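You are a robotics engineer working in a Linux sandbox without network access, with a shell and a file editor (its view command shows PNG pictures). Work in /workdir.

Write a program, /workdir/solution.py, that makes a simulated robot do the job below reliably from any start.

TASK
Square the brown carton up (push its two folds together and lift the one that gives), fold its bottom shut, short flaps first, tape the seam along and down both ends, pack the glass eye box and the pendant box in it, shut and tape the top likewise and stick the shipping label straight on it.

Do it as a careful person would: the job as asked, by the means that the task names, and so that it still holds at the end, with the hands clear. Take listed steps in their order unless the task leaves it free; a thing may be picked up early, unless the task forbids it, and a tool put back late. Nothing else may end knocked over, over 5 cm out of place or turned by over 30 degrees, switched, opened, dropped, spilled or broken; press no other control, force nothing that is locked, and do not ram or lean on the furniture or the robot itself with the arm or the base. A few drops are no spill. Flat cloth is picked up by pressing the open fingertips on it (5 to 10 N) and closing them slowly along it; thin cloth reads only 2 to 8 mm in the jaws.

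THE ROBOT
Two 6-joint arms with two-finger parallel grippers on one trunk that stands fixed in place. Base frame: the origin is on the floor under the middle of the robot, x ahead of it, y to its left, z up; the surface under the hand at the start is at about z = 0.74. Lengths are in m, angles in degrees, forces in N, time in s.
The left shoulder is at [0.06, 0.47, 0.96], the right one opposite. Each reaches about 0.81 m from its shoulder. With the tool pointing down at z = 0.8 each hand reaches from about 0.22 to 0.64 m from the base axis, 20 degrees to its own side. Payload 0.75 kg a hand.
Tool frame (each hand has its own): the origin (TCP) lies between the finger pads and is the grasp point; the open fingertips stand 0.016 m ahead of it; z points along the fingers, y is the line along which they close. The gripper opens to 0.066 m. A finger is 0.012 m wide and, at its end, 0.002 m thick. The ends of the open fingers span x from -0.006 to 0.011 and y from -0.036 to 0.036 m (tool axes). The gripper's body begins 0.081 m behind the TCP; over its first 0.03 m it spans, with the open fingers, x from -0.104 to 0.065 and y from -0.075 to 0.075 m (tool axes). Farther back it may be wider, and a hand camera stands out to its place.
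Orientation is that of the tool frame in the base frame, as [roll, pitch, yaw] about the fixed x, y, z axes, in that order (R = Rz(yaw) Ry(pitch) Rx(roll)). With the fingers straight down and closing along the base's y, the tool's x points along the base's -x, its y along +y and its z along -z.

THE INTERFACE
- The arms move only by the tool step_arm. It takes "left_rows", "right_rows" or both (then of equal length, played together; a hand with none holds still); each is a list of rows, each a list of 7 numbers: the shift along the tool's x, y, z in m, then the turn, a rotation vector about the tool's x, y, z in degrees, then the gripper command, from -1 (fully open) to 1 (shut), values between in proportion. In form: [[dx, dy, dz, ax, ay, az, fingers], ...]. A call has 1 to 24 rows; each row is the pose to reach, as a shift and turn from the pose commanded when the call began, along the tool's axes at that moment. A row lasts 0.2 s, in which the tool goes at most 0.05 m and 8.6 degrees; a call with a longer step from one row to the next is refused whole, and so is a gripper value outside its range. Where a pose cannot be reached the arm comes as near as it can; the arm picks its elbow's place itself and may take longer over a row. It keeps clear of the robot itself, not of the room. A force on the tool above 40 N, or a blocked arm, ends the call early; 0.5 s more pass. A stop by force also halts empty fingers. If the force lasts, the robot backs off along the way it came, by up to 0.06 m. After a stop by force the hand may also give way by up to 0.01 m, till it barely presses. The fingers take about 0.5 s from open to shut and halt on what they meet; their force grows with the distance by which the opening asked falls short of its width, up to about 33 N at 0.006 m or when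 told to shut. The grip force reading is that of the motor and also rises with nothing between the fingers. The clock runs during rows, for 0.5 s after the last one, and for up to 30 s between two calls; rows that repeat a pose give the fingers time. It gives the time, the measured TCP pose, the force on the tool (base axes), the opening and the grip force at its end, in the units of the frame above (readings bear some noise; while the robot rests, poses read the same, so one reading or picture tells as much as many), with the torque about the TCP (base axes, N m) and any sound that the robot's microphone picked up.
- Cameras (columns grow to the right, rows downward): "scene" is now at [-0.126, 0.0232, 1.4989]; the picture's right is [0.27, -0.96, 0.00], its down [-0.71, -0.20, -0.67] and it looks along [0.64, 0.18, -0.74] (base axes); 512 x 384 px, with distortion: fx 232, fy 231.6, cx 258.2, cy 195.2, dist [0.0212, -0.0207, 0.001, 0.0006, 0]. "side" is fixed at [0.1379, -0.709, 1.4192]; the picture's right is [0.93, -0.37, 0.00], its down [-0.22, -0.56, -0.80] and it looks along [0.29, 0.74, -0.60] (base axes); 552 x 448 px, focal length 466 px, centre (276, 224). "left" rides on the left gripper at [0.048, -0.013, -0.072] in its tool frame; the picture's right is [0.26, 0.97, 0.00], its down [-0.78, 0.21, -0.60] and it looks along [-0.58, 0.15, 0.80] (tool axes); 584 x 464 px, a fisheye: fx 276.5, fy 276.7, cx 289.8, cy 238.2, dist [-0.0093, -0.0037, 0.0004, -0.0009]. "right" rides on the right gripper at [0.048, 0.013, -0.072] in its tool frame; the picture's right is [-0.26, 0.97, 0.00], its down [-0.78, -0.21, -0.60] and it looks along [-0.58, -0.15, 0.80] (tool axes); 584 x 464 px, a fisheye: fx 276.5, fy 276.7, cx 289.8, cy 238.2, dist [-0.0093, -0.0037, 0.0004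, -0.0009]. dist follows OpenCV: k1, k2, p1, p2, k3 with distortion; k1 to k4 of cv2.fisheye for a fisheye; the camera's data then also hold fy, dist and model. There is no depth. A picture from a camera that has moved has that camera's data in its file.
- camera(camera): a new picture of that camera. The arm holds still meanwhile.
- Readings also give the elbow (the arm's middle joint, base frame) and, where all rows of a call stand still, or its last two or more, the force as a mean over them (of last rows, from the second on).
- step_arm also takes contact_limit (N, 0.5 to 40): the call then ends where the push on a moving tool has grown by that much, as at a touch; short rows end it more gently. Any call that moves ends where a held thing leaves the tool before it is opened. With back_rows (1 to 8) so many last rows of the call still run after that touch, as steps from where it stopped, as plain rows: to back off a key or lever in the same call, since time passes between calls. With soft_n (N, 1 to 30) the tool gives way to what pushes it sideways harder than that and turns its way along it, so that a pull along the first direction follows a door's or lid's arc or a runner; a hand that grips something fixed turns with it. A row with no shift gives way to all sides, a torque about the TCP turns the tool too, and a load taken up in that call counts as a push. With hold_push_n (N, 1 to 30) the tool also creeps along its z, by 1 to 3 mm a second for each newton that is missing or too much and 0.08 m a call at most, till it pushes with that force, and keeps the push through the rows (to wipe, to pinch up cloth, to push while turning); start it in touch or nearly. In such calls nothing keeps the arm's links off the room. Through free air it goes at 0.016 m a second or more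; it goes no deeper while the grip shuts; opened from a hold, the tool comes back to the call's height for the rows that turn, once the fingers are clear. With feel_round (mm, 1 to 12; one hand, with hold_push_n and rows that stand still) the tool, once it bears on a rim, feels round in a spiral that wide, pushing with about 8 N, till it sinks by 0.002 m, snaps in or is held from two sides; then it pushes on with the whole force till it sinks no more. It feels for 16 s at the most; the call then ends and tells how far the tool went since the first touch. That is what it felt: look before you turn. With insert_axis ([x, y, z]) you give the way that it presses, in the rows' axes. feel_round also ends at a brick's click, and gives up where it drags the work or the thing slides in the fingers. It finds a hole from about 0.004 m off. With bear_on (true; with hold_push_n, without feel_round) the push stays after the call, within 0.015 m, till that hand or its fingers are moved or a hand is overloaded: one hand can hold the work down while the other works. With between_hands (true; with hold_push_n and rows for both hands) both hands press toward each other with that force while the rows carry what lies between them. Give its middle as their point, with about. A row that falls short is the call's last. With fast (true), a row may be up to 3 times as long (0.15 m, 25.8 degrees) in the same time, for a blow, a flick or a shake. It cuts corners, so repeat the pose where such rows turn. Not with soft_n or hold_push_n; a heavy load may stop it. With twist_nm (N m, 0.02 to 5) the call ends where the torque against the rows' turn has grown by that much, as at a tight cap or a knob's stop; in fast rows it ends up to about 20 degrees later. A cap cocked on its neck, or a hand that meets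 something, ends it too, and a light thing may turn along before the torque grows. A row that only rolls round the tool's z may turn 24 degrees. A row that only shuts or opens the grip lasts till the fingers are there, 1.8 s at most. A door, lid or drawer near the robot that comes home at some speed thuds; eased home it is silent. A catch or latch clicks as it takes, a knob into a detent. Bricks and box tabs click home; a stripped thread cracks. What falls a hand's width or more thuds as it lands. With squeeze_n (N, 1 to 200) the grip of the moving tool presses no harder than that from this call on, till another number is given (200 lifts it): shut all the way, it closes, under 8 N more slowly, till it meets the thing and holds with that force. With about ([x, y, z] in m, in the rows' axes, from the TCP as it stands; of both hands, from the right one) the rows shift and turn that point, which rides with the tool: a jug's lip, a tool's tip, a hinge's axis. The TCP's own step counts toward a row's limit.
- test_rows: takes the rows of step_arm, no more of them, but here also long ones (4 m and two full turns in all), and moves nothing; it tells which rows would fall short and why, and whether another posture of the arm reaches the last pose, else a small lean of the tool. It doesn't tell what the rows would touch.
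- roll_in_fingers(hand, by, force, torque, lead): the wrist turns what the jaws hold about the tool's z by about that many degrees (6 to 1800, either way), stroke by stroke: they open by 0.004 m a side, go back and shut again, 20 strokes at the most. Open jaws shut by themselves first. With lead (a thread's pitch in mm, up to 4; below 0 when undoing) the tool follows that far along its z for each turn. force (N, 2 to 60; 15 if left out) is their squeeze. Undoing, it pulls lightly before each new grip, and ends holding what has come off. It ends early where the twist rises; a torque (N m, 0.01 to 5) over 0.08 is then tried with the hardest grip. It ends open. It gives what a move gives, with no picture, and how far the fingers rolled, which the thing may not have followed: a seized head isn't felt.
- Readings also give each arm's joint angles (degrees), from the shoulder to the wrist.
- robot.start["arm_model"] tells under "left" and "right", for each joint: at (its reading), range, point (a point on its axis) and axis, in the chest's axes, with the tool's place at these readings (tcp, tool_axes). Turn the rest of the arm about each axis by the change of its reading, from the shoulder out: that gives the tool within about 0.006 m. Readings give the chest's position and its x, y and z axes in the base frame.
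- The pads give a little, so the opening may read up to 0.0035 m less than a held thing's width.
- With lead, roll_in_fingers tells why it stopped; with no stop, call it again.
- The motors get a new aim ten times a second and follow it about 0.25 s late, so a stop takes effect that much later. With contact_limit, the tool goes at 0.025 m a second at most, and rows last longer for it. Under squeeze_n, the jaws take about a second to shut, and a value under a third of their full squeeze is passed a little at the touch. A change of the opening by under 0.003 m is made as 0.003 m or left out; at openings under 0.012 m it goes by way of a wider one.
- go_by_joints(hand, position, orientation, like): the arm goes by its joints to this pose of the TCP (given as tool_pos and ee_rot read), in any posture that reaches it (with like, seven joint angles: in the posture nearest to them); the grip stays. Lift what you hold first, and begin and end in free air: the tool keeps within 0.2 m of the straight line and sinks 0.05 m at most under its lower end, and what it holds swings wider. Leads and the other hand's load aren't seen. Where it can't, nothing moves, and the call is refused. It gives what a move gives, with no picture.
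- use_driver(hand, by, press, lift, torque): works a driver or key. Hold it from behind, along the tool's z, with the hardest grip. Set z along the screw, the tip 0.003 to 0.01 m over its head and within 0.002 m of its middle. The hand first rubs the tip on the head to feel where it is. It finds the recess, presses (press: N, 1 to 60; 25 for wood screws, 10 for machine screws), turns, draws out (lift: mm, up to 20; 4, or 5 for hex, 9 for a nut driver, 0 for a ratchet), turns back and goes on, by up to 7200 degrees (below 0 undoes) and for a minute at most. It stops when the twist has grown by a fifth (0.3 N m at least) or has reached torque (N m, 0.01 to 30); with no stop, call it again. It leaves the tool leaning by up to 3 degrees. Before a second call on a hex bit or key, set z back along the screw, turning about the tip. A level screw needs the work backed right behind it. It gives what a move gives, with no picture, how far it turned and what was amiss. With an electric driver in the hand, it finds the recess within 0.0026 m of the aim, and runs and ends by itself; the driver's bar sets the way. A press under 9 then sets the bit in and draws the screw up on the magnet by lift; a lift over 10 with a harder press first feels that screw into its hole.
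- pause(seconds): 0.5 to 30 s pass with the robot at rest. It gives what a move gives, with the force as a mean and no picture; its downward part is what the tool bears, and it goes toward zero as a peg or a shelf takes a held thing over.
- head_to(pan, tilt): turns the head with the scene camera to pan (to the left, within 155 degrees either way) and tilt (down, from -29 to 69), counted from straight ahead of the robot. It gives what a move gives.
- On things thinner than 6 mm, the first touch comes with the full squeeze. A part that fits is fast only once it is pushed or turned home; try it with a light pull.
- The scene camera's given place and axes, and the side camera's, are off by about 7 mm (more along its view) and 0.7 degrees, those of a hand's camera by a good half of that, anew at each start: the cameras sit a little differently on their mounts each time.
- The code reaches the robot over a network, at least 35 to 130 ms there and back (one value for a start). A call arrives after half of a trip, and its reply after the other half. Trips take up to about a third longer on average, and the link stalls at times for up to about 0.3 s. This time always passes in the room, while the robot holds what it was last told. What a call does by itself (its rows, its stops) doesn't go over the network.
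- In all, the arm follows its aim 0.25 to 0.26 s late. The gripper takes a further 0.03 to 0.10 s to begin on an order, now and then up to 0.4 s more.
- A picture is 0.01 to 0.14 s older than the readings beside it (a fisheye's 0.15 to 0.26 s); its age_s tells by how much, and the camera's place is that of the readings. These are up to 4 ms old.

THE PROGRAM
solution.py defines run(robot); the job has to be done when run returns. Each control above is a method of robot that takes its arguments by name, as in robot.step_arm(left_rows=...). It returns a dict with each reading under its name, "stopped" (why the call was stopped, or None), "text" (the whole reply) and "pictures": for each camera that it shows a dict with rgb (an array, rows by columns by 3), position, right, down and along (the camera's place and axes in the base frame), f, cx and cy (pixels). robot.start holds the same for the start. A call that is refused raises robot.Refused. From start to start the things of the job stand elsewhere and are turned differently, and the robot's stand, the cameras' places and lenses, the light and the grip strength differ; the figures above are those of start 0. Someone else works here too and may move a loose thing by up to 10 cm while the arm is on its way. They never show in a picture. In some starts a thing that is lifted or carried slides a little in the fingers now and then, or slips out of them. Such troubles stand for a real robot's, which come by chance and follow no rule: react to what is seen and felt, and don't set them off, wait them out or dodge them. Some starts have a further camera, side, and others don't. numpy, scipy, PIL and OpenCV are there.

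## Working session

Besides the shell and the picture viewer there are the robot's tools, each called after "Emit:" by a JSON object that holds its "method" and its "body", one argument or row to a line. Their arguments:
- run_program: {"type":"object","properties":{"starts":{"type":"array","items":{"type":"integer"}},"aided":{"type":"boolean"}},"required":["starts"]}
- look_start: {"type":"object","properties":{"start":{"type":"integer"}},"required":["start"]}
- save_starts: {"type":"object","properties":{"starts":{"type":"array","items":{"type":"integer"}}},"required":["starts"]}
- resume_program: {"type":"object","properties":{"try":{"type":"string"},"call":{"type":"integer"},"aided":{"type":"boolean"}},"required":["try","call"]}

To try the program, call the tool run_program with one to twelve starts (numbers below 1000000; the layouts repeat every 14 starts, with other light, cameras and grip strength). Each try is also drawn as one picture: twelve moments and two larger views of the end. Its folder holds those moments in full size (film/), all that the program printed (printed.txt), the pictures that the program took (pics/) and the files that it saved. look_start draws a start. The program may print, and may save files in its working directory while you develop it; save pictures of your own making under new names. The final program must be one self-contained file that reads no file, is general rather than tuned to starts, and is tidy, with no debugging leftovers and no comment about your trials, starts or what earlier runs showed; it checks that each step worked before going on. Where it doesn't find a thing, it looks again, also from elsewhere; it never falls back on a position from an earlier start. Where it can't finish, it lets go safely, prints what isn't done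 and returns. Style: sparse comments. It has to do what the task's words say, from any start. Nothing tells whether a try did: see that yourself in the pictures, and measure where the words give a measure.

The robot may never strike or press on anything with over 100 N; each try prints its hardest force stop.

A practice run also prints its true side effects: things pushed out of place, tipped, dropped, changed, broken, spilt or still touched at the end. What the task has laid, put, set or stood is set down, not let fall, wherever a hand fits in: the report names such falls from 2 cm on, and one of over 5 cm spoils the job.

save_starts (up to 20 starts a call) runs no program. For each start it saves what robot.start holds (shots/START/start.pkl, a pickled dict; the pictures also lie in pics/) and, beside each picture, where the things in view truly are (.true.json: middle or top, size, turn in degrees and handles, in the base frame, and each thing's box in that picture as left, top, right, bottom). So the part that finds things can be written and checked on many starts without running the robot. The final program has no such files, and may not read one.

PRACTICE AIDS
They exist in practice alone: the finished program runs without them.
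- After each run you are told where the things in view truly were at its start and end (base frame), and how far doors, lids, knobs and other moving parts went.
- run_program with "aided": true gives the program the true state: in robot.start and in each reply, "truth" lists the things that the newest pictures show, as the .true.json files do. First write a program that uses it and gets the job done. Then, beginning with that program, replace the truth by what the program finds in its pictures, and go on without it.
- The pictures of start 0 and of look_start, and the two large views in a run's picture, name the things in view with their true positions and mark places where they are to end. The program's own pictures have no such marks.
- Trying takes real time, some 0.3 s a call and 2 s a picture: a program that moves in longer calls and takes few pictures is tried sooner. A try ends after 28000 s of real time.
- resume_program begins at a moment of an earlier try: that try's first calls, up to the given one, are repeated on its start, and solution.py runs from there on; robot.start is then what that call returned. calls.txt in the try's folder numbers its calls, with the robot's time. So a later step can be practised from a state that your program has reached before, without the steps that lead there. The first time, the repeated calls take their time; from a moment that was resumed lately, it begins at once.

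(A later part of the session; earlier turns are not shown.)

```bash
cd /workdir; sed -n 1,345p src/e_job.py
```

```text
# ---------------------------------------------------------------- the job

PARK = {h: (np.array([0.30, 0.33 * s, 1.05]), tool(-35 * s, 10), OPEN) for h, s in SIDE.items()}
FOLD_SPOT, FOLD_AZ = (0.39, -0.08), -88
TAPE_SPOT, TAPE_AZ = (0.385, -0.075), -45
FLIP_SPOT = (0.395, -0.095)
PACK_SPOT = (0.37, -0.06)
VIEWPOINTS = [(39, 43, 50, 8, 68, -143), (81, 45, 58, -62, 76, -112), (68, 12, 115, -91, 32, -67), (66, 32, 68, 0, 80, 36),
              (37, 16, 109, 81, 45, 39), (29, 38, 72, 61, 81, 42), (70, 35, 65, -4, 61, 101), (36, 47, 45, 35, 66, 148)]
FLAT = 2
AJAR = jaws(0.052)
WALL_DIP, TOP_DIP = 37, 75
LABEL_ASIDE = 0.042
PACK_TILT, BOX_BITE, BOX_SQUEEZE = 26, 0.006, 11
ON_WALL, ON_TOP = HALF_LONG + CARD / 2 + ROLLER, CARD / 2 + ROLLER


def both(poses):
    """Turns a list of poses for both hands into a list for each hand."""
    return {hand: [pose[hand] for pose in poses] for hand in SIDE}


def has_moved(before, now):
    (a, A, _), (b, B, _) = before.panels()[0], now.panels()[0]
    return np.linalg.norm(a - b) > 0.015 or np.linalg.norm(rotvec(A.T @ B)) > 12


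class Job:
    def __init__(self, robot):
        self.rig = Rig(robot)
        self.eyes = Eyes(self.rig)
        self.carton = None
        self.things = {}

    def look(self, **flaps):
        guess = self.carton.with_flaps(**flaps)
        see = self.eyes.thing if guess.shear == FLAT else self.eyes.carton
        self.carton = see(guess) or see(guess) or guess
        return self.carton

    def look_for(self, name, hand=None):
        guess = self.things[name]
        thing = self.eyes.thing(guess, hand or 'scene')
        if thing is None:
            raise Trouble(f'the {name} is not to be seen')
        self.things[name] = thing
        return thing

    def hover(self, poses):
        """Goes to poses(carton), and follows the carton if it is moved meanwhile."""
        for _ in range(3):
            before = self.carton
            self.rig.travel(**poses(before))
            if not has_moved(before, self.look()):
                break
        return self.carton

    def rise(self, *hands, height=1.02):
        arms = [self.rig.arms[h] for h in hands]
        self.rig.line(**{a.name: ([a.p[0], a.p[1] + 0.03 * SIDE[a.name], max(a.p[2], height)],) for a in arms})

    def park(self, *hands):
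        for hand in hands:
            self.rig.bend_wrist(hand, up=False)
        self.rig.travel(**{hand: PARK[hand] for hand in hands})

    def room(self, hand, poses, skip=None):
        """The least gap between the hand and the things at these poses; negative if out of reach."""
        arm = self.rig.arms[hand]
        if min(joint_margin(arm.joints(*arm.complete(*pose)[:2])) for pose in poses) < 5:
            return -1
        points = np.vstack([hand_points(*pose) for pose in poses])
        things = [self.carton] + [thing for name, thing in self.things.items() if name != skip]
        return min(box_distance(points, *panel).min() for panel in [PLATFORM] + [p for t in things for p in t.panels()])

    def survey(self):
        """Finds the flat carton, calibrates the arms and the scene camera on it, and finds the other things."""
        rig, eyes = self.rig, self.eyes
        self.park(*SIDE)
        rig.take(rig.robot.head_to(pan=0, tilt=48))
        flat = Carton(np.array([0.41, 0, TABLE + HALF_WIDE + CARD / 2]), -90, 90).with_shear(FLAT)
        views = [eyes.view()]
        flat = eyes.thing(flat, reach=0.25, turns=range(-48, 49, 6), view=views[0])
        for hand, arm in rig.arms.items():
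            swing = -SIDE[hand] * heading(flat.centre - shoulder(hand)) - 55
            for q in VIEWPOINTS:
                rig.travel(**{hand: arm.pose(q + swing * np.eye(6)[0])})
                rig.pause(0.5)
                views.append(eyes.view(hand))
            self.park(hand)
        cals, self.carton = calibrate(views, flat)
        eyes.head = cals['scene']
        for hand, arm in rig.arms.items():
            arm.recalibrate(cals[hand])
        view = eyes.view()
        guesses = {'gun': Gun(np.array([0.5, -0.36, GUN_HEIGHT]), np.eye(3)), 'feeder': Feeder(np.array([0.5, 0.2]), 0, LABEL),
                   **{name: Block(np.array([0.42, 0.2]), 0, *BOXES[name]) for name in BOXES}}
        self.things = {name: eyes.thing(guess, reach=0.25, turns=range(-90, 90, 9), view=view) for name, guess in guesses.items()}

    # ------------------------------------------------------------ squaring up and turning over

    def square_up(self, push=22):
        """Pushes the folds together, the left one on its lower wall and the right one on its upper, and lifts the right one."""
        rig, ground = self.rig, dict.fromkeys(SIDE, 0.0)

        def squared(angle):
            """While it opens, the carton moves to the right so that the left hand can lean out of its way."""
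            carton = self.carton.with_shear(90)
            t, x = np.interp(angle, (25, 65), (0, 1)), carton.centre[0]
            return carton.moved((t * (np.clip(x, 0.36, 0.42) - x), -0.11 * t), t * (-90 - carton.az))

        def place(hand, u, z, force, angle):
            Q = rot(Z, squared(angle).az)
            p = np.array([*squared(angle).centre[:2], TABLE]) + Q @ [u, -0.008, z + ground[hand]]
            return p + rig.arms[hand].give(p, SIDE[hand] * force * Q[:, 0]), Q

        def left(u, z, force=0.0, tilt=12, angle=0):
            p, Q = place('left', u, z, force, angle)
            return by_tip(p, Q @ tool(0, tilt), SHUT)

        def right(u, z, force=0.0, angle=0):
            """One finger against the edge of the fold and the other just above the upper wall."""
            p, Q = place('right', u, z, force, angle)
            R = Q @ rot(Z, 30) @ rot(X, 17) @ tool(180, 0)
            return p - R @ [-0.0035, 0.033, 0.016], R, OPEN

        def opened(angle):
            force = np.interp(angle, (9, 18, 40, 60), (push, 15, 6, 3))
            z, tilt = np.interp(angle, (15, 30, 76, 90), (-0.002, 0.002, 0.008, 0.016)), np.interp(angle, (35, 90), (12, 56))
            return dict(left=left(-0.1125, z, force, tilt, angle),
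                        right=right(0.107 + 0.184 * cos(angle) + 0.004 * sin(angle), 0.184 * sin(angle) - 0.0065, force, angle))

        def span():
            return (rig.right.tip() - rig.left.tip()) @ self.carton.R[:, 0]

        self.hover(lambda _: dict(left=left(-0.121, 0.1, tilt=3), right=right(0.305, 0.1)))
        rig.line(left=left(-0.121, 0.025, tilt=3), right=right(0.305, 0.025))
        rig.line(step=0.008, left=left(-0.121, 0.008, tilt=3), right=right(0.305, 0.008))
        ground = {hand: rig.touch_down(hand) - pose[0][2] for hand, pose in (('left', left(0, 0, tilt=3)), ('right', right(0, 0)))}
        rig.line(step=0.008, left=left(-0.119, 0.001, tilt=6), right=right(0.303, 0.001))
        rig.line(step=0.004, left=left(-0.1125, 0), right=right(0.291, 0))
        rig.line(step=0.004, left=left(-0.1125, -0.002, 9), right=right(0.291, 0, 9))
        flat = span()
        rig.move('right', right(0.29, 0.016, 9), step=0.003)
        rig.line(step=0.003, hold=3, **opened(7))
        self.snap()
        rig.play(both([opened(angle) for angle in np.arange(8, 21, 1.5)]))
        self.snap()
        self.note('span', round(1000 * (flat - span()), 1))
        if flat - span() < 0.007:
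            rig.play(both([opened(angle) for angle in np.arange(18, 1, -2)]))
            rig.line(step=0.006, left=left(-0.119, 0.004), right=right(0.303, 0.004))
            raise Trouble('the carton did not open')
        for a, b in ((22, 44), (44, 66), (66, 91)):
            rig.play(both([opened(angle) for angle in np.arange(a, b, 1.5)]))
            self.snap()
        rig.touch_down('right')
        rig.shift('left', [0, 0.013, 0.003], step=0.002)
        rig.shift('left', [0, 0.025, 0.06])
        rig.shift('left', [0, 0.06, 0.08])
        self.carton = squared(90)
        self.look()

    def near_flaps(self, carton, grip, bend=0, back=0.0):
        return {h: carton.pinch(name, -bend, 0.05, -18, grip, back, 0.07) for h, name in zip(SIDE, 'LR')}

    def take_near_flaps(self, *hands):
        rig, carton = self.rig, self.carton

        def poses(carton, grip, back=0.0):
            return {h: pose for h, pose in self.near_flaps(carton, grip, back=back).items() if h in hands}

        rig.travel(**poses(replace(carton, centre=carton.centre + 0.12 * Z), AJAR, 0.06))
        rig.line(**poses(carton, AJAR, 0.05))
        rig.line(step=0.01, **poses(carton, AJAR))
        rig.grip(**dict.fromkeys(hands, SHUT))

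    def set_creases(self):
        """Holds the carton folded past square for a while, so that it does not spring back flat."""
        rig = self.rig
        self.take_near_flaps('left')
        self.look()
        rig.shift('right', self.carton.R @ [0.05, 0.004, 0], step=0.006)
        rig.shift('right', self.carton.R @ [0.04, 0.09, 0])
        self.look()
        self.take_near_flaps('right')
        self.look()
        self.carton = carton = replace(self.carton.with_shear(90), centre=self.carton.with_shear(90).centre + 0.008 * Z)
        square = self.near_flaps(carton, SHUT)
        rig.line(step=0.004, **square)

        def folded(shear):
            inward = carton.R[:, 0] * HALF_LONG * (1 - sin(shear))
            return dict(left=(square['left'][0] + inward - 2 * HALF_LONG * cos(shear) * Z,), right=(square['right'][0] - inward,))

        way = [folded(shear) for shear in np.arange(90, 141, 5)]
        rig.play(both(way))
        self.snap()
        rig.pause(12)
        rig.play(both(way[::-1]))
        self.look()

    def stand_up(self, spot, az):
        """Turns the end that the hands hold upward."""
        rig, carton = self.rig, self.carton
        below = WALL / 2 + (CARD / 2 if carton.far_end_shut else FLAP)
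        carton = replace(carton, centre=np.array([*carton.centre[:2], TABLE + HALF_WIDE + 0.02]))
        rig.line(step=0.005, **self.near_flaps(carton, SHUT))
        way = [self.near_flaps(now, SHUT) for now in carton.way_to(FLIP_SPOT, -90)]
        for t in np.linspace(0, 1, 25)[1:]:
            pitch = 90 * (1 - t)
            height = TABLE + 0.02 + below * cos(pitch) + HALF_WIDE * sin(pitch)
            now = replace(carton, centre=np.array([*mix(FLIP_SPOT, spot, t), height]), pitch=pitch, az=mix(-90, az, t))
            way.append(self.near_flaps(now, SHUT, 42 * min(1, 1.5 * t)))
        rig.play(both(way))
        now.centre[2] = TABLE + below
        rig.line(step=0.005, **self.near_flaps(now, SHUT, 42))
        rig.line(**self.near_flaps(now, SHUT, 24))
        rig.line(hold=2, **self.near_flaps(now, AJAR, 22))
        self.carton = now
        self.look(L=-21, R=-21)

    def flip(self):
        """Squeezes the end walls between the fingertips and lays the carton down, open end toward the robot."""
        rig, carton = self.rig, self.carton

        def hands(carton, gap):
            return {h: by_tip(carton.at(-s * (HALF_LONG + CARD / 2 + gap), -0.055, -WALL / 2),
                              carton.R @ rot(X, 45) @ tool(90 - 90 * s, 90), OPEN) for h, s in SIDE.items()}

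        for hand in SIDE:
            rig.bend_wrist(hand, up=True)
        rig.travel(**hands(replace(carton, centre=carton.centre + 0.12 * Z), 0.025))
        rig.line(**hands(carton, 0.02))
        rig.line(step=0.006, **hands(carton, -0.012))
        self.snap()
        way = [hands(replace(carton, centre=carton.centre + 0.02 * t * Z), -0.012) for t in (0.25, 0.5, 0.75, 1)]
        for t in np.linspace(0, 1, 25)[1:]:
            height = TABLE + 0.02 + (WALL / 2 + FLAP) * cos(90 * t) + HALF_WIDE * sin(90 * t)
            now = replace(carton, centre=np.array([*mix(carton.centre[:2], FLIP_SPOT, t), height]), pitch=-90 * t)
            way.append(hands(now, -0.012))
        rig.play(both(way))
        self.snap()
        now.centre[2] = TABLE + HALF_WIDE
        rig.line(step=0.005, **hands(now, -0.012))
        rig.line(step=0.008, **hands(now, 0.025))
        self.rise(*SIDE)
        self.park(*SIDE)
        self.carton = Carton(now.centre, now.az, 90, far_end_shut=True)
        self.look()

    # ------------------------------------------------------------ folding

    def fold_short_flaps(self):
        rig, carton = self.rig, self.carton

        def hands(carton, left, right, grip, back=0.0):
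            return dict(left=carton.pinch('L', left, 0.03, 0, grip, back), right=carton.pinch('R', right, 0.04, 36, grip, back))

        left, right = carton.flaps['L'], carton.flaps['R']
        if carton.far_end_shut:
            rig.travel(**hands(carton, left, right, AJAR, 0.06))
        rig.line(step=0.015, **hands(carton, left, right, AJAR))
        rig.grip(left=SHUT, right=SHUT)
        carton = carton.placed(FOLD_SPOT, FOLD_AZ)
        rig.line(step=0.01, **hands(replace(carton, centre=carton.centre + 0.003 * Z), -28, -22, SHUT))
        rig.line(**hands(replace(carton, centre=carton.centre - 0.002 * Z), -30, -22, SHUT))
        rig.play({'right': [hands(carton, -30, t, SHUT)['right'] for t in (*np.linspace(-22, 46, 14), *np.linspace(46, 22, 6))]})
        rig.grip(hold=2, right=AJAR)
        rig.shift('right', -0.06 * rig.right.R[:, 2])
        self.carton = carton
        carton = self.look(L=-30, R=20)

        def on_right(angle):
            rest = (95 - angle) / 75
            return carton.push('R', angle, 0.07, 0.016, carton.R @ rot(Y, min(95 - angle, 22)) @ tool(-90, 1 + 12 * rest))

        def on_left(angle):
            return carton.push('L', angle, 0.078 - 0.028 * max(0, angle / 95), 0.008, carton.R @ tool(0, 48))

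        rig.move('right', carton.push('R', 22, 0.19, 0.016, rig.right.R, AJAR, 0.04))
        rig.travel(right=carton.push('R', 22, 0.15, 0.016, on_right(20)[1], SHUT, 0.04))
        rig.follow('right', [on_right(t) for t in np.linspace(0, 66, 10)])
        carton = self.look(R=64)

        # Half shut, the right flap backs the carton against the push on the left one.
        rig.move('left', carton.pinch('L', -21, 0.03, 0, AJAR), hold=2)
        rig.shift('left', 0.02 * Y - 0.05 * rig.left.R[:, 2])
        rig.move('left', carton.push('L', -21, 0.13, 0.008, on_left(0)[1], off=0.03))
        rig.follow('left', [on_left(t) for t in np.linspace(-42, 55, 13)])
        carton = self.look(L=50)
        rig.play(both([dict(left=on_left(mix(55, 95, t)), right=on_right(mix(66, 95, t))) for t in np.linspace(0.1, 1, 8)]))
        carton = self.look(L=85, R=94)

        # The right hand spreads its fingers over both flaps.
        way = []
        for t in np.linspace(0, 1, 8):
            R = carton.R @ rot(Y, 7 * np.sqrt(abs(sin(180 * t)))) @ tool(-90, 1 + 11 * t)
            way.append(by_tip(carton.at(0.036, 0.016, -0.008) - R[:, 1] * 0.033 * t, R, 1 - 2 * t))
        rig.follow('right', way + way[-1:] * 2)
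        rig.shift('left', carton.R @ [-0.04, 0, 0.03])
        rig.shift('left', carton.R @ [-0.04, 0, 0.04])
        self.look(L=90, R=95)

    def crease(self, hand, name, pinch, angle):
        """Bends a flap in a pinch, which leaves the light carton where it is, and lets it go at rest."""
        rig, start = self.rig, self.carton.flaps[name]
        rig.travel(**{hand: pinch(start, AJAR, 0.05)})
        rig.move(hand, pinch(start, AJAR), step=0.012)
        rig.grip(**{hand: SHUT})
        way = (*np.arange(start, angle, 4.5), *[angle] * 4, *np.arange(angle, 0.55 * angle, -5))
        rig.play({hand: [pinch(t, SHUT) for t in way]})
        rig.move(hand, pinch(angle / 2, AJAR), hold=2)
        rig.move(hand, pinch(angle / 2, AJAR, 0.055))
        return self.look(**{name: angle / 2})

    def fold_long_flaps(self):
        rig, carton = self.rig, self.carton
        carton = self.crease('left', 'F', lambda t, grip, back=0.0: carton.pinch('F', t, -0.089, 70, grip, back, 0.07), 78)

        def near(angle):
            rest = (90 - angle) / 90
            return carton.R @ rot(X, 8 * rest) @ tool(0, 42 + 8 * rest)

        rig.travel(left=carton.push('F', 18, 0.075, -0.135, near(18), AJAR))
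        rig.follow('left', [carton.push('F', t, 0.07, -0.075, near(t)) for t in np.linspace(18, 98, 14)])
        carton = self.look(F=90)

        def far_pinch(angle, grip, back=0.0):
            p, R, _ = carton.pinch('K', angle, 0.076, -9, grip, back, 0.078)
            return p, R @ rot(Z, 180), grip

        rig.move('right', by_tip(carton.at(0.035, 0.016, 0.03), carton.R @ rot(Y, 12) @ tool(-90, 8), SHUT), step=0.015)
        rig.move('right', by_tip(carton.at(0.08, 0.02, 0.125), carton.R @ rot(Y, 25) @ tool(-110, 0)))
        carton = self.crease('right', 'K', far_pinch, 57)

        def far(angle):
            rest = (90 - angle) / 90
            return carton.R @ rot(X, -14 * rest) @ tool(180, 22 + 16 * rest)

        rig.move('right', carton.push('K', 8, 0.135, 0.075, far(8), AJAR))
        rig.follow('right', [carton.push('K', t, 0.075 - 0.012 * t / 90, 0.066, far(t)) for t in np.linspace(8, 97, 16)])
        carton = self.look(K=90)
```

```bash
cd /workdir; sed -n 346,680p src/e_job.py
```

```text
        # The right hand spreads its fingers over the seam, and the left one takes its place.
        way = []
        for t in np.linspace(0, 1, 8):
            R = carton.R @ rot(X, -8 * np.sqrt(abs(sin(180 * t)))) @ tool(180, 22 + 13 * t)
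            way.append(by_tip(carton.at(0.07, 0.033, -0.005) + R[:, 1] * 0.033 * t, R, 1 - 2 * t))
        rig.follow('right', way + way[-1:] * 2)
        self.seat()

    # ------------------------------------------------------------ turning the shut carton

    def holder(self, height, tilt=5):
        """The open left hand astride the seam."""
        return by_tip(self.carton.at(-0.074, 0, height), self.carton.R @ tool(40, tilt), OPEN)

    def seat(self):
        rig = self.rig
        rig.move('left', (rig.left.true_pose()[0] + 0.018 * Z,))
        self.look()
        rig.move('left', self.holder(0.018))
        rig.press('left', self.holder(-0.004), 0.011)

    def drag(self, spot, az, force):
        """Takes the carton along between both hands."""
        rig, carton = self.rig, self.carton
        goal = carton.placed(spot, az)
        count = 1 + int(max(abs(az - carton.az) / 3.5, np.linalg.norm(goal.centre - carton.centre) / 0.008))
        way = []
        for t in [*np.arange(1, count + 1) / count, 1, 1]:
            Q, poses = rot(Z, t * (az - carton.az)), {}
            for hand, arm in rig.arms.items():
                offset = Q @ (arm.p - carton.centre)
                p = mix(carton.centre, goal.centre, t) + offset
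                motion = goal.centre - carton.centre + np.radians(az - carton.az) * np.cross(Z, offset)
                poses[hand] = p + arm.give(p, min(1, t * count / 3) * force * unit(motion)), Q @ arm.R
            way.append(poses)
        rig.play(both(way))
        self.carton = goal
        return self.look()

    def to_tape_spot(self):
        rig = self.rig
        rig.shift('right', self.carton.R @ [0.02, 0, 0.05])
        rig.travel(right=self.carton.on_wall(90, -0.06, 0.025, 0.07))
        rig.move('right', self.carton.on_wall(90, -0.06, 0.02))
        rig.move('right', self.carton.on_wall(90, -0.06, 0), step=0.01)
        for _ in range(3):
            if self.drag(TAPE_SPOT, TAPE_AZ, 4).az > TAPE_AZ - 3:
                break
            rig.line(left=(rig.left.true_pose()[0] - 0.011 * Z,), right=self.carton.on_wall(90, -0.06, 0))
        rig.line(left=(rig.left.true_pose()[0] - 0.011 * Z,), right=self.carton.on_wall(90, -0.06, 0.02))
        rig.shift('right', 0.07 * Z)
        self.look()

    def slide_to(self, spot, az):
        """Turns the taped carton in strokes, its corners between the open hands."""
        rig = self.rig

        def hands(carton, toward, gap, lift=0.0, squeeze=0.0):
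            poses = {}
            for hand, side in (('left', toward), ('right', toward + 180)):
                p, R, grip = carton.on_corner(side, gap, lift)
                poses[hand] = p + rig.arms[hand].give(p, squeeze * carton.R @ rot(Z, side) @ X), R, grip
            return poses

        for _ in range(6):
            carton = self.carton
            todo = az - carton.az
            if abs(todo) < 3 and np.linalg.norm(carton.centre[:2] - spot) < 0.012:
                break
            facing = wrap(carton.az + 45, 90, -79 - 4 * np.sign(todo))
            toward, stroke = facing - carton.az, np.clip(facing + todo, -128, -30) - facing
            rig.travel(**hands(replace(carton, az=-135), 45, 0.04, 0.07))
            rig.travel(**hands(carton, toward, 0.025, 0.06))
            rig.line(**hands(carton, toward, 0.02))
            rig.line(step=0.008, **hands(carton, toward, 0, squeeze=5))
            count = 2 + int(max(abs(stroke) / 3.5, np.linalg.norm(carton.centre[:2] - spot) / 0.008))
            way = [carton.placed(mix(carton.centre[:2], spot, t), carton.az + t * stroke) for t in np.linspace(0, 1, count)]
            rig.play(both([hands(now, toward, 0, squeeze=5) for now in way + way[-1:]]))
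            rig.line(step=0.012, **hands(way[-1], toward, 0.02))
            rig.line(**hands(way[-1], toward, 0.025, 0.06))
            self.carton = way[-1]
            self.look()
        self.carton.az = wrap(self.carton.az, 180, -70)

    def half_turn(self):
        self.slide_to(TAPE_SPOT, TAPE_AZ - 180)
        self.rise('right')
        self.park('right')
        self.rig.travel(left=self.holder(0.03))
        self.seat()

    # ------------------------------------------------------------ taping

    def gun_grasp(self, gun, lift=0.0, grip=None):
        p = gun.at(*GUN_GRIP)
        tilts = [t for t in range(26, -1, -2) if all(
            (q := self.rig.right.joints(p + z * Z, tool(gun.yaw, t))) is not None and q[4] > 12 for z in (0, 0.1))]
        if not tilts:
            raise Trouble('the tape gun is out of reach')
        return p + lift * Z, tool(gun.yaw, tilts[0]), grip

    def take_gun(self):
        rig, gun = self.rig, self.things['gun']
        self.rise('right')
        rig.travel(right=self.gun_grasp(gun, 0.14, AJAR))
        gun = self.look_for('gun', 'right')
        rig.settle('right', self.gun_grasp(gun, 0.04))
        rig.settle('right', self.gun_grasp(gun), step=0.01)
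        rig.grip(hold=4, right=SHUT)
        rig.shift('right', 0.04 * Z, step=0.008)
        rig.shift('right', [-0.03, 0, 0.24], step=0.025)
        self.check_gun()

    def check_gun(self):
        if self.rig.right.width < 0.012:
            raise Trouble('the tape gun slipped out of the hand')

    def put_gun_back(self):
        rig, gun = self.rig, self.things['gun']
        rig.travel(pace=0.5, right=self.gun_grasp(gun, 0.28))
        rig.move('right', self.gun_grasp(gun, 0.07))
        rig.settle('right', self.gun_grasp(gun), step=0.01)
        rig.grip(hold=2, right=AJAR)
        rig.shift('right', 0.14 * Z)

    def roller(self, u, w, dip):
        """The right hand's pose with the roller's axle at (u, w) over the seam and the gun dipping by `dip`."""
        R = self.carton.R @ rot(Y, 180 - dip) @ rot(X, 90) @ GUN_IN_HAND.T
        sag = mix(self.sag[WALL_DIP], self.sag[TOP_DIP], (dip - WALL_DIP) / (TOP_DIP - WALL_DIP))
        return self.carton.at(u, 0, w) - R @ self.nose - sag, R, SHUT

    def roll(self, *corners, step=0.008):
        way = []
        for a, b in zip((self.corner, *corners), corners):
            count = 1 + int(max(np.hypot(a[0] - b[0], a[1] - b[1]) / step, abs(a[2] - b[2]) / 2.5))
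            way += [self.roller(*mix(a, b, i / count)) for i in range(1, count + 1)]
        self.corner = corners[-1]
        self.rig.play({'right': way})
        self.check_gun()

    def weigh_gun(self):
        """Notes how far the roller hangs off its aim."""
        arm = self.rig.right
        p, R = arm.true_pose()
        self.sag[self.corner[2]] = p - arm.p + (R - arm.R) @ self.nose
        self.roll(self.corner)

    def bring_gun(self):
        rig = self.rig
        self.nose, self.sag = ROLLER_IN_HAND, dict.fromkeys((WALL_DIP, TOP_DIP), -0.012 * Z)
        self.corner = (0.12, 0.08, TOP_DIP)
        rig.travel(pace=0.5, right=self.roller(*self.corner))
        self.roll((0.09, 0.05, TOP_DIP))
        self.look()
        p, R = rig.right.true_pose()
        gun = self.eyes.held_gun(Gun(p + R @ (self.nose - GUN_IN_HAND @ GUN_ROLLER), R @ GUN_IN_HAND))
        self.nose = R.T @ (gun.at(*GUN_ROLLER) - p)
        self.weigh_gun()
        self.roll((ON_WALL + 0.035, 0.04, 50), (ON_WALL + 0.025, -0.03, WALL_DIP), step=0.014)

    def lay_tape(self, start=-0.030):
        """Rolls a strip up the right end wall and along the seam to past its middle."""
        rig, pressed = self.rig, ON_WALL - 0.026
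        for w in np.arange(start, start + 0.014, 0.004):
            self.roll((ON_WALL + 0.012, w - 0.008, WALL_DIP), (ON_WALL + 0.005, w, WALL_DIP), step=0.012)
            self.weigh_gun()
            self.roll((pressed, w, WALL_DIP), step=0.012)
            self.peek('press')
            if 'rip' in rig.heard:
                break
        else:
            raise Trouble('the tape did not take on the end wall')
        self.roll((pressed, 0.004, WALL_DIP), (pressed, ON_TOP + 0.008, 45), step=0.005)
        self.peek('hop')
        self.roll((pressed, ON_TOP - 0.011, 55), step=0.005)
        self.peek('down')
        self.roll((pressed - 0.015, ON_TOP - 0.013, TOP_DIP), (0.025, ON_TOP - 0.013, TOP_DIP))
        self.peek('top')
        rig.shift('left', self.carton.R @ [-0.01, 0, 0.03])
        rig.shift('left', self.carton.R @ [-0.12, 0, 0.06])
        self.roll((-0.03, ON_TOP - 0.013, TOP_DIP))
        self.peek('end')
        self.roll((-0.03, 0.05, TOP_DIP), (0.10, 0.06, TOP_DIP), step=0.012)
        if 'snap' not in rig.heard:
            raise Trouble('the tape did not tear off')
        self.roll((0.16, 0.11, 60), step=0.014)

    # ------------------------------------------------------------ packing

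    def pick_box(self, name):
        """Takes a box across its width, leaning the hand away from whatever stands close by."""
        rig, box = self.rig, self.things[name]

        def grasp(way, lift=0.0):
            flip, lean, tilt, along = way
            Q = rot(Z, box.yaw + flip) @ rot(X, lean)
            p = box.at(0, 0, box.size[2] - BOX_BITE) + along * Q[:, 0] + 0.004 * sin(lean) * Q[:, 1]
            return p + lift * Z + min(lift, 0.03) * (Q[:, 2] - Z), Q @ tool(0, tilt), OPEN

        def merit(way):
            room = self.room('left', [grasp(way, z) for z in (0, 0.02, 0.04, 0.07, 0.11, 0.16, 0.22)], name)
            return min(room, 0.014) - 0.0003 * abs(way[1]) - 0.0003 * abs(way[2] - PACK_TILT) - 0.1 * abs(way[3] - 0.008)

        way = max(product((0, 180), (-14, -7, 0, 7, 14), (18, PACK_TILT, 34), (-0.008, 0.008)), key=merit)
        self.note(way, merit(way))
        rig.travel(left=grasp(way, 0.22))
        rig.move('left', grasp(way, 0.07))
        box = self.look_for(name, 'left')
        rig.settle('left', grasp(way, 0.035))
        rig.settle('left', grasp(way), step=0.008)
        rig.move('left', (None, None, SHUT), hold=7, squeeze_n=BOX_SQUEEZE)
        rig.shift('left', 0.03 * Z, step=0.008)
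        rig.shift('left', 0.19 * Z, step=0.025)
        return way[3]

    def pack(self, name, slot, lean):
        rig, height = self.rig, self.things[name].size[2] - BOX_BITE
        for _ in range(3):
            try:
                along = self.pick_box(name)
                break
            except Trouble as trouble:
                self.note(trouble)
                rig.grip(left=OPEN)
                self.rise('left')
                self.park('left')
                self.look_for(name)
        carton, ahead = self.look(), min(0.015, along + 0.017)

        def inside(lift, ahead):
            R = carton.R @ rot(Y, -lean) @ tool(90, PACK_TILT)
            return carton.at(slot, ahead, height + lift - WALL + 0.027 * sin(lean)), R

        rig.travel(left=(carton.at(-0.04, along, 0.17), carton.R @ tool(90, PACK_TILT)))
        rig.settle('left', inside(0.2, along))
        rig.move('left', inside(0.15, along), step=0.012)
        rig.move('left', inside(0.13, ahead), step=0.012)
        self.look()
        rig.move('left', inside(0.02, ahead), step=0.012)
        rig.move('left', inside(0.002, ahead), step=0.005)
        self.look()
        rig.grip(left=OPEN)
        self.look()
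        rig.move('left', inside(0.14, ahead), step=0.015)
        rig.move('left', (carton.at(-0.06, 0, 0.16), carton.R @ tool(90, PACK_TILT)), squeeze_n=200)
        del self.things[name]
        self.look()

    def clear_of_flaps(self):
        self.rig.line(**{h: (arm.p - 0.06 * arm.R[:, 2] - 0.02 * X + 0.01 * SIDE[h] * Y,) for h, arm in self.rig.arms.items()})
        self.park(*SIDE)
        self.look()

    # ------------------------------------------------------------ labelling

    def take_label(self):
        """Pinches the end of the label that sticks out of the feeder and peels it off."""
        rig, feeder = self.rig, self.things['feeder']

        def pinch(back, lift, grip=jaws(0.022)):
            return feeder.at(-LABEL[0] / 2 - back, 0, LABEL[2] + lift), tool(feeder.yaw, 73, -90), grip

        self.rise('right')
        self.park(*SIDE)
        feeder = self.look_for('feeder')
        rig.bend_wrist('left', up=True)
        rig.travel(left=pinch(0.04, 0.12))
        rig.settle('left', pinch(0.035, 0.007))
        rig.settle('left', pinch(0.001, 0.004), step=0.006)
        rig.grip(hold=4, left=SHUT)
        rig.move('left', pinch(0.006, 0.02, SHUT), step=0.005)
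        rig.move('left', pinch(0.04, 0.05, SHUT), step=0.008)
        rig.move('left', pinch(0.07, 0.15, SHUT), step=0.012)

    def stick_label(self):
        """Lays the label along the far flap, free end first, and presses it down all over."""
        rig, carton, length = self.rig, self.look(), LABEL[0]

        def holding(height, grip=SHUT, back=0.0):
            u = length / 2 - np.sqrt(length ** 2 - min(height, 0.06) ** 2) - back
            tilt = 62 if grip != SHUT else np.interp(height, (0.008, 0.04), (62, 73))
            return carton.at(u, LABEL_ASIDE, height + 0.002), carton.R @ tool(0, tilt, -90), grip

        def pressing(u, height, aside=0.0):
            return by_tip(carton.at(u, LABEL_ASIDE + aside, height), carton.R @ tool(90, 10), jaws(0.022))

        rig.travel(left=holding(0.13))
        rig.settle('left', holding(0.07))
        rig.play({'left': [holding(height) for height in np.linspace(0.07, 0.01, 15)]})
        rig.travel(right=pressing(0.032, 0.06))
        rig.move('right', pressing(0.032, 0.015))
        rig.press('right', pressing(0.032, -0.003), 0.007)
        ajar = jaws(0.014)
        rig.grip(left=ajar)
        rig.move('left', holding(0.014, ajar, 0.02), step=0.004)
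        rig.move('left', holding(0.03, ajar, 0.05), step=0.008)
        rig.move('left', holding(0.16, ajar, 0.07))
        self.park('left')
        depth = (rig.right.p - pressing(0, 0)[0])[2]
        spots = [(0.034 * u, 0.028 * v) for u, v in ((1, 0), (0, 0), (-1, 0), (-1, 1), (0, 1), (1, 1), (1, 0), (1, -1), (0, -1), (-1, -1))]
        rig.play({'right': [pressing(u, height, aside) for u, aside in spots
                            for height in (0.012, 0.012, 0.002, depth, depth, depth, 0.002, 0.012)]})
        self.rise('right')
        self.park('right')
        self.look()

    def steps(self):
        def shut_and_tape(end):
            piece = [self.take_gun, self.bring_gun, self.lay_tape, self.put_gun_back]
            return [(f'folding the {end} shut', step) for step in (self.fold_short_flaps, self.fold_long_flaps)] + [
                (f'taping the {end}', step) for step in (self.to_tape_spot, *piece, self.half_turn, *piece)]

        return [('squaring the carton up', self.survey),
                ('squaring the carton up', self.square_up),
                ('squaring the carton up', self.set_creases),
                ('folding the bottom shut', lambda: self.stand_up(FOLD_SPOT, FOLD_AZ)),
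                *shut_and_tape('bottom'),
                ('packing the boxes', lambda: (self.slide_to(TAPE_SPOT, -90), self.park(*SIDE))),
                ('packing the boxes', self.flip),
                ('packing the boxes', lambda: (self.take_near_flaps(*SIDE), self.stand_up(PACK_SPOT, -90), self.clear_of_flaps())),
                ('packing the boxes', lambda: self.pack('glass eye box', 0.04, 16)),
                ('packing the boxes', lambda: self.pack('pendant box', -0.03, 0)),
                *shut_and_tape('top'),
                ('sticking the label on', self.take_label),
                ('sticking the label on', self.stick_label)]
```

```bash
cd /workdir; cat src/z_dev.py src/dry.py src/mk.py src/sub.py; cat dr errs lg
```

```text
# ================= dev harness
import pickle, traceback, os
np.set_printoptions(precision=3, suppress=True, linewidth=170)
LOG = open('log.txt', 'w')
def log(*a): print(*a, file=LOG, flush=True)
class Proxy:
    def __init__(s, robot, n=0, T=None):
        s.r = robot; s.n = n; s.T = dict(T or {}); s.start = s.o = robot.start; s.Refused = robot.Refused; s.upd(s.o); s.dry = type(robot).__name__ == 'Fake'
    def upd(s, o):
        s.o = o
        for t in o.get('truth', []) if o.get('pictures') else []: s.T[t['name']] = dict(t, n=s.n)
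    def __getattr__(s, k):
        f = getattr(s.r, k)
        def g(**kw):
            s.n += 1; o = f(**kw); s.upd(o); return o
        return g
_play = Rig.play
def play(s, paths, **kw):
    try: return _play(s, paths, **kw)
    finally:
      if s.robot.n>=CFG.get('quiet',0):
        line = f"{s.robot.n} {s.robot.o.get('clock',0):.0f}s"
        for h in paths:
            a = s.arms[h]; p, R = a.true_pose(); i = lambda v: ','.join(str(int(round(x))) for x in v)
            line += f" {h[0]}({i(a.p*1000)}) e{i((p-a.p)*1000)} r{np.linalg.norm(rotvec(R@a.R.T)):.0f} F{i(a.force)} w{a.width*1000:.1f}"
        why = s.robot.o.get('stopped')
        log(line, s.heard.replace('heard:', '#')[:60], why[:110] if why else '')
Rig.play = play
def true_carton(T, guess):
    g = lambda n: T.get('brown carton ' + n, {'now': np.nan})
    t = T['brown carton']; az = wrap(t['yaw'], 180, guess.az); swapped = abs(wrap(az - t['yaw'])) > 90
    walls = sorted((g(n + ' wall') for n in ('left', 'right', 'back')), key=lambda w: -w.get('n', -1))
    shear = walls[0]['now'] if 'back' not in walls[0].get('name', '') else 180 - walls[0]['now']
    options = [replace(guess, az=az, shear=sh, centre=np.array(t['centre']) + k * replace(guess, az=az).R @ (0.092 * np.array([cos(sh), sin(sh), 0]) + Y * CARD / 2))
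               for k in (1, -1) for sh in [shear if guess.pitch or (k == 1) != swapped else 180 - shear]]
    c = min(options, key=lambda c: np.linalg.norm(c.centre - guess.centre))
    end = 'top' if guess.far_end_shut else 'bottom'; front_near = c is options[0]
    names = dict(L='right' if swapped else 'left', R='left' if swapped else 'right', F='front' if front_near else 'back', K='back' if front_near else 'front')
    c.flaps = {k: f['now'] if f.get('n', 0) >= t.get('n', 0) else np.nan for k, v in names.items() for f in [g(f'{v} {end} flap')]}
    c.fresh = t.get('n', 0) >= max(x.get('n', 0) for x in T.values())
    return c
def true_block(T, n):
    if n == 'label feeder':
        t = T['shipping label']; return Feeder(np.array(t['centre'][:2]), t['yaw'] + 90, LABEL)
    if 'gun' in n: return Gun(np.array(T[n]['centre']), rot(Z, T[n]['yaw']))
    return Block(np.array(T[n]['centre'][:2]), T[n]['yaw'], *BOXES[n])
def show(c): return f"({c.centre[0]*1000:.0f},{c.centre[1]*1000:.0f},{c.centre[2]*1000:.0f}) az{c.az:.1f} sh{c.shear:.1f} " + ' '.join(f'{k}{v:.0f}' for k, v in c.flaps.items())
RealEyes = Eyes
TRUE_NAME = {'purple': 'pendant box', 'teal': 'glass eye box'}
def true_like(T, thing):
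    if isinstance(thing, Carton): return true_carton(T, thing)
    n = 'red tape gun' if isinstance(thing, Gun) else 'label feeder' if isinstance(thing, Feeder) else TRUE_NAME[thing.colour]
    b = true_block(T, n)
    if n in BOXES: b.yaw = wrap(b.yaw, 180, thing.yaw)
    return b
I = lambda v: ','.join(str(int(round(x))) for x in v)
class Eyes(RealEyes):
    def view(s, camera='scene'):
        r = s.rig.robot
        if r.dry: r.camera(camera=camera); return None
        v = RealEyes.view(s, camera)
        pickle.dump((r.o['pictures'][camera], dict(r.T), s.head, {h: (a.q, a.cal, a.reading, a.width) for h, a in s.rig.arms.items()}), open(f'see{r.n:03d}.pkl', 'wb'))
        return v
    def thing(s, guess, camera='scene', **k):
        r = s.rig.robot
        if not r.dry: return RealEyes.thing(s, guess, camera, **k)
        if 'view' not in k: s.view(camera)
        if isinstance(guess, Carton): c = r.T['brown carton']; return Carton(np.array([*c['centre'][:2], TABLE + CARD / 2 + HALF_WIDE]), c['yaw'], 90, 90).with_shear(2)
        return true_like(r.T, guess)
    def carton(s, guess):
        if s.rig.robot.dry: s.view(); return guess
        pickle.dump(vars(guess), open(f'guess{s.rig.robot.n + 1:03d}.pkl', 'wb'))
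        return RealEyes.carton(s, guess)
    def held_gun(s, guess):
        if s.rig.robot.dry: s.view(); return guess
        s.prior = guess; return RealEyes.held_gun(s, guess)
    def accept(s, thing, view, score, outlines):
        ok = RealEyes.accept(s, thing, view, score, outlines); r = s.rig.robot; T = r.T
        line = f"  SEE {r.n} {'' if ok else 'REJECTED '}{view.name[0]} q{score:.2f}/{sum(len(o.box) for o in outlines) / max(1, sum(o.expected for o in outlines)):.2f} "
        line += show(thing) if isinstance(thing, Carton) else f"{getattr(thing, 'colour', None) or type(thing).__name__} ({I(1000 * thing.at(0, 0, 0))}) y{thing.yaw:.0f}"
        try:
            t = true_like(T, thing)
            if isinstance(thing, Carton):
                line += f" |{' ' if t.fresh else ' STALE '}e{I(1000 * (thing.centre - t.centre))} a{thing.az - t.az:.1f} TRUE sh{t.shear:.0f} " + ' '.join(f'{k}{v:.0f}' for k, v in t.flaps.items()) + f" t{T['brown carton']['tilt']}"
                if thing.far_end_shut and thing.pitch == 0 and 'box' in str(getattr(r, 'step', '')):
                    line += ''.join(f" {n[0]}({I(t.R.T @ (T[n]['centre'] - t.at(0, 0, -WALL)) * 1000)})y{wrap(T[n]['yaw'] - t.az, 180):.0f}t{T[n]['tilt']}" for n in BOXES)
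            elif score == 1:
                c = true_carton(T, r.job.carton); true = true_roller(T, c)[0]; loc = lambda x: c.R.T @ (x - c.at(0, 0, 0)) * 1000; g = s.prior
                line += f" | true {I(true)} e{I(loc(thing.at(*GUN_ROLLER)) - true)} vs prior {I(1000 * g.R.T @ (thing.at(*GUN_ROLLER) - g.at(*GUN_ROLLER)))} rot {I(rotvec(g.R.T @ thing.R))}"
            else: line += f" | e{I(1000 * (thing.at(0, 0, 0) - t.at(0, 0, 0))[:2])} a{thing.yaw - t.yaw:.1f}"
        except KeyError: pass
        log(line); return ok
_calibrate = calibrate
def calibrate(views, carton):
    if views[0] is None: return dict(left=np.zeros(15), right=np.zeros(15), scene=np.zeros(6)), carton
    cals, c = _calibrate(views, carton)
    for k, v in cals.items(): log('  CAL', k, np.round(v, 1))
    return cals, c
def _snap(job):
    r = job.rig.robot
    if not r.T or r.dry or not CFG.get('peek', 1): return
    h = job.rig.heard; job.eyes.view(); t = r.T; job.rig.heard = h
    log('  PEEK', r.n, t['brown carton']['centre'], t['brown carton']['yaw'], t['brown carton']['tilt'], 'sh', t['brown carton left wall']['now'])
Job.snap = _snap; Job.note = lambda job, *a: log('  NOTE', *a)
_touch = Rig.touch_down
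def touch(s, hand, **k):
    if not s.robot.dry: return _touch(s, hand, **k)
    s.shift(hand, -0.008 * Z); return s.arms[hand].p[2]
Rig.touch_down = touch
def state(job):
    plain = lambda x: x and (type(x).__name__, vars(x))
    return dict(n=job.rig.robot.n, T=job.rig.robot.T, arms={h: vars(a) for h, a in job.rig.arms.items()}, carton=plain(job.carton), things={k: plain(v) for k, v in job.things.items()},
                more={k: v for k, v in vars(job).items() if k not in ('rig', 'eyes', 'carton', 'things')}, eyes={k: v for k, v in vars(job.eyes).items() if k == 'head'})
def run(robot):
    st = pickle.load(open('/workdir/runs/' + CFG['state'], 'rb')) if CFG.get('state') else None
    r = Proxy(robot, *((st['n'], st['T']) if st else ())); job = Job(r); first = CFG.get('first', 0)
    if st:
        mk = lambda x: x and globals()[x[0]](**x[1])
        for h, a in job.rig.arms.items(): vars(a).update(st['arms'][h])
        job.carton = mk(st['carton']); job.things = {k: mk(v) for k, v in st['things'].items()}; vars(job).update(st['more']); vars(job.eyes).update(st['eyes']); first = CFG.get('first', st['step'])
    r.job = job
    if r.dry: robot.job = job
    try:
        steps = job.steps()
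        for i in range(first, min(len(steps), CFG.get('last', 99) + 1)):
            log('STEP', i, steps[i][1].__name__)
            r.step = steps[i][0]
            if r.dry: robot.step = f'{i}:{steps[i][1].__name__}'
            steps[i][1]()
            pickle.dump(dict(state(job), step=i + 1), open(f'after{i}.pkl', 'wb')); log('SAVED', f'after{i}', 'call', r.n)
        if 'extra' in globals(): extra(job)
    except Exception as e:
        where = [f'{f.name}:{f.lineno}' for f in traceback.extract_tb(e.__traceback__)][1:]
        log('ERROR', repr(e)[:200], *where)
        if r.dry: print('ERROR', robot.step, repr(e)[:200], *where)
def true_roller(T, c):
    g = T['red tape gun']; loc = lambda x: c.R.T @ (np.array(x) - c.at(0, 0, 0)) * 1000
    C, H = loc(g['centre']), loc(g['handles'][0]); d = H - C
    dip = np.degrees(np.arctan2(d[2], d[0])) - 10.3
    x, y = np.array([-cos(dip), 0, -sin(dip)]), np.array([sin(dip), 0, -cos(dip)])
    true = C + 142.5 * x - 51.5 * y; true[1] = C[1] - d[1] * 1.5
    return true, dip
def _peek(job, tag=''):
    h = job.rig.heard; gun_log(job, tag); job.rig.heard = h
Job.peek = _peek
def gun_log(job, tag='', cam='scene'):
    r = job.rig.robot
    if r.dry or not r.T or not CFG.get('peek', 1): return
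    job.eyes.view(cam)
    c = true_carton(r.T, job.carton); g = r.T['red tape gun']; a = job.rig.right; p, R = a.true_pose()
    loc = lambda x: c.R.T @ (np.array(x) - c.at(0, 0, 0)) * 1000
    true, dip = true_roller(r.T, c)
    G = c.R.T @ R @ GUN_IN_HAND; nose = getattr(job, 'nose', ROLLER_IN_HAND); model = loc(p + R @ nose); cmd = loc(a.p + a.R @ nose)
    i = lambda v: ','.join(str(int(round(t))) for t in v)
    log(f"  GUN {r.n} {tag} true {i(true)} dip{dip:.0f} | model {i(model)} | cmd {i(cmd)} | j1 {(a.q - a.joints(a.p, a.R))[0]:.1f} F{i(c.R.T@a.force)} w{a.width*1000:.1f} c{i(c.centre[:2]*1000)} az{c.az:.0f} F{c.flaps['F']:.0f} K{c.flaps['K']:.0f}", job.rig.heard[7:30])
    return true / 1000
#!/usr/bin/env python3
import sys,os,pickle,json,glob,numpy as np
os.makedirs('/workdir/tmp/dry',exist_ok=True); os.chdir('/workdir/tmp/dry')
G={'__name__':'__main__'}; exec(compile(open(sys.argv[2]).read(),'solution.py','exec'),G); globals().update({k:v for k,v in G.items() if not k.startswith('__')})
start=int(sys.argv[1])
GUNS={0:(0.474,-0.426,10),1:(0.58,-0.384,-1),3:(0.574,-0.44,9)}
if os.path.exists('/workdir/src/guns.json'): GUNS.update({int(k):v for k,v in json.load(open('/workdir/src/guns.json')).items()})
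GP=np.vstack([box_points(np.array([-153,-25,-15]),np.array([-31,-3,15]),20),[(34+54*cos(a),8+54*sin(a),z) for a in range(0,360,20) for z in (-29,29)],[(142.5+11*cos(a),-51.5+11*sin(a),z) for a in range(0,360,45) for z in (-27,27)]])/1000-[0.1425,-0.0515,0.002]
class Fake:
    class Refused(Exception): pass
    def __init__(s):
        s.o=pickle.load(open(f'/workdir/shots/{start}/start.pkl','rb')); s.T={}; s.worst={}; s.step=''
        for f in glob.glob(f'/workdir/shots/{start}/pics/*.true.json'):
            for t in json.load(open(f))['things']: s.T[t['name']]=t
        if 'red tape gun' not in s.T:
            g=GUNS.get(start,GUNS[0]); s.T['red tape gun']={'name':'red tape gun','centre':[g[0],g[1],0.769],'size':[0.307,0.125,0.058],'yaw':g[2]}
        s.raw={h:(np.array(s.o[h+'_tool_pos']),Rotation.from_euler('xyz',s.o[h+'_ee_rot'],degrees=True).as_matrix()) for h in SIDE}; s.g={h:-1 for h in SIDE}; s.n=0
        if CFG.get('state'):
            st=pickle.load(open('/workdir/runs/'+CFG['state'],'rb')); s.raw={h:a['sent'] for h,a in st['arms'].items()}; s.g={h:a['grip'] for h,a in st['arms'].items()}; s.T.update({k:v for k,v in st['T'].items() if 'gun' not in k}); s.n=st['n']
        s.up={h:bool(CFG.get('state')) and st['arms'][h]['wrist_up'] for h in SIDE}; s.q={h:inverse(h,*s.raw[h],s.up[h]) for h in SIDE}; s.rows=0; s.start=s.read(); s.n-=1
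    def read(s,why=None):
        s.n+=1; o=dict(s.o); o.update(stopped=why,text='heard: rip snap',truth=list(s.T.values()),clock=s.rows*0.2+s.n*0.6)
        for h,(p,R) in s.raw.items():
            q=s.q[h]+(s.sag(h) if hasattr(s,'job') else 0); p,R=forward(h,q)[:2]
            o[h+'_tool_pos']=p; o[h+'_ee_rot']=Rotation.from_matrix(R).as_euler('xyz',degrees=True); o[h+'_joint angles']=np.insert(q,2,0); o[h+'_width']=max(0.033*(1-s.g[h]),0.022)
        o['pictures']={c:None for c in('left','right','scene','side')}
        return o
    def sag(s,h):
        tcp,_,e,w=forward(h,s.q[h]); load=sum(k*np.hypot(*(a-shoulder(h))[:2]) for k,a in((8.8,e),(8.8,w),(4.9,tcp))); return np.array([0,0.15+0.1*load,0.5,0,0,0])
    def note(s,k,v,lim):
        if v<lim and v<s.worst.get((s.step,k),(99,))[0]: s.worst[s.step,k]=(v,s.n+1)
    def step_arm(s,**kw):
        P={}; n=len(kw.get('left_rows') or kw.get('right_rows')); base=dict(s.raw); job=s.job; s.rows+=n
        for i in range(n):
            for h in SIDE:
                if h+'_rows' in kw:
                    r=kw[h+'_rows'][i]; p0,R0=base[h]; p=p0+R0@r[:3]; R=R0@turn(r[3:6]); w=rotvec(s.raw[h][1].T@R)
                    if np.linalg.norm(p-s.raw[h][0])>0.05 or np.linalg.norm(w)>8.6: s.note(h+' ROWLONG',-1,0)
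                    s.raw[h]=(p,R); s.g[h]=r[6]; q=inverse(h,p,R,s.up[h])
                    s.note(h+' jump',-np.abs(q-s.q[h]).max(),-22); s.q[h]=q
                    s.note(h+' j6',abs(q[4]),8); s.note(h+' j4',q[2],24); s.note(h+' j5',175-abs(q[3]),6); s.note(h+' j7',175-abs(q[5]),6)
                a=job.rig.arms[h]; p,R=a.pose(s.q[h]+s.sag(h)); P[h]=hand_points(p,R,s.g[h]); w=forward(h,s.q[h])[3]
                held=h=='right' and s.g[h]==1 and any(k in s.step for k in('gun','tape')) and p[2]>0.83 and 'spot' not in s.step
                if held: P[h]=np.vstack([P[h],p+R@ROLLER_IN_HAND+GP@(R@GUN_IN_HAND).T])
                if h+'_rows' not in kw: continue
                s.note(h+' table',(P[h][:,2].min()-0.74)*1000,6); s.note(h+' platform',1000*box_distance(np.vstack([P[h],w-[0,0,0.03]]),[-0.11,0,0.733],np.eye(3),[0.6,1.4,0.2]).min(),10)
                for k,t in job.things.items():
                    if not(h=='right' and k=='gun' and any(z in s.step for z in('gun','lay'))): s.note(h+' '+k,1000*min(box_distance(P[h],*b).min() for b in t.panels()),8)
                if 'leaflet' in s.T: t=s.T['leaflet']; s.note(h+' leaflet',1000*box_distance(P[h],t['centre'],rot(Z,t['yaw']),t['size']).min(),8)
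                if job.carton and CFG.get('cc'): s.note(h+' body-carton',1000*min(box_distance(P[h][:len(HAND_BODY)],*b).min() for b in job.carton.panels()),5)
            if np.linalg.norm(s.raw['left'][0]-s.raw['right'][0])<0.45: s.note('hands',1000*np.linalg.norm(P['left'][:,None]-P['right'],axis=-1).min(),18)
            if 'contact_limit' in kw and i==n*45//100: return s.read(f"stopped in row {i+1} (x): row's line")
        return s.read()
    def go_by_joints(s,hand,position,orientation,like):
        s.up[hand]=like[5]<0; s.raw[hand]=np.array(position),Rotation.from_euler('xyz',orientation,degrees=True).as_matrix(); s.q[hand]=inverse(hand,*s.raw[hand],s.up[hand]); return s.read()
    def camera(s,camera): return s.read()
    def pause(s,seconds): return s.read()
    def head_to(s,**k): return s.read()
f=Fake(); G['run'](f); out={}
for (st,k),(v,n) in f.worst.items(): out.setdefault(st,[]).append(f'{k.replace("left","L").replace("right","R")}={v:.0f}@{n}')
print(f'[{start}] calls {f.n} t {f.rows*0.2+f.n*0.6:.0f}',*[f"\n  {st}: "+', '.join(v) for st,v in out.items()])
#!/usr/bin/env python3
# mk.py key=value ... : dev build into solution.py (start=, state=run/afterN.pkl, first=, last=, extra=file, truth=0, dry=0,1,..)
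import sys,os,glob
cfg={}
for a in sys.argv[1:]:
    k,v=a.split('='); cfg[k]=int(v) if v.lstrip('-').isdigit() else v
src=''.join(open(f).read() for f in sorted(glob.glob('/workdir/src/[a-g]_*.py')))
src+=f'\nCFG={cfg!r}\n'+open('/workdir/src/z_dev.py').read()
if 'extra' in cfg: src+=open('/workdir/src/xh.py').read()+open('/workdir/src/'+cfg['extra']).read()
open(cfg.get('out','/workdir/solution.py'),'w').write(src)
if 'dry' in cfg:
    for s in (range(14) if cfg['dry']=='all' else str(cfg['dry']).split(',')): os.system(f"python3 /workdir/src/dry.py {s} {cfg.get('out','/workdir/solution.py')}")
def sub(f,a,b,n=1):
    f='/workdir/src/'+f; s=open(f).read(); assert s.count(a)>=1,(f,a); open(f,'w').write(s.replace(a,b) if n==0 else s.replace(a,b,n))
def between(f,a,b,new):
    f='/workdir/src/'+f; s=open(f).read(); i=s.index(a); j=s.index(b,i); open(f,'w').write(s[:i]+new+s[j:])
#!/bin/bash
# dr regex args : dry run on all layouts, compact
re=$1; shift; cd /workdir/src; python3 mk.py out=/workdir/tmp/dry_solution.py "$@"
seq 0 13 | xargs -P2 -I{} sh -c 'python3 dry.py {} /workdir/tmp/dry_solution.py > /workdir/tmp/dry_{}.txt 2>&1'
for s in $(seq 0 13); do echo -n "[$s] "; grep -E "^ +($re):|ERROR|Error" /workdir/tmp/dry_$s.txt | sed -E 's/[LR] table=-?[0-9]+@[0-9]+,?//g; s/:[a-z_<>]+://' | grep '=\|ERR\|Err' | tr -d '\n' | tr -s ' ' | cut -c1-${W:-200}; echo; done | grep -v '^$'
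#!/bin/bash
# errs RUNNUMBER : last step and error of each start
for d in $(ls -d /workdir/runs/$1_start* | sort -V); do echo "$(basename $d) $(grep STEP $d/log.txt | tail -1 | cut -c6-) $(grep -E 'ERROR' $d/log.txt | sed 's/the readings are from.*measured one//; s/Trouble//' | cut -c7-${W:-210})"; done
#!/bin/bash
# lg [pattern] : newest run's log
d=${RUN:-$(ls -dt /workdir/runs/*/ | head -1)}; echo $d; grep -E "${1:-.}" $d/log.txt | cut -c1-${W:-150} | tail -${N:-200}
```

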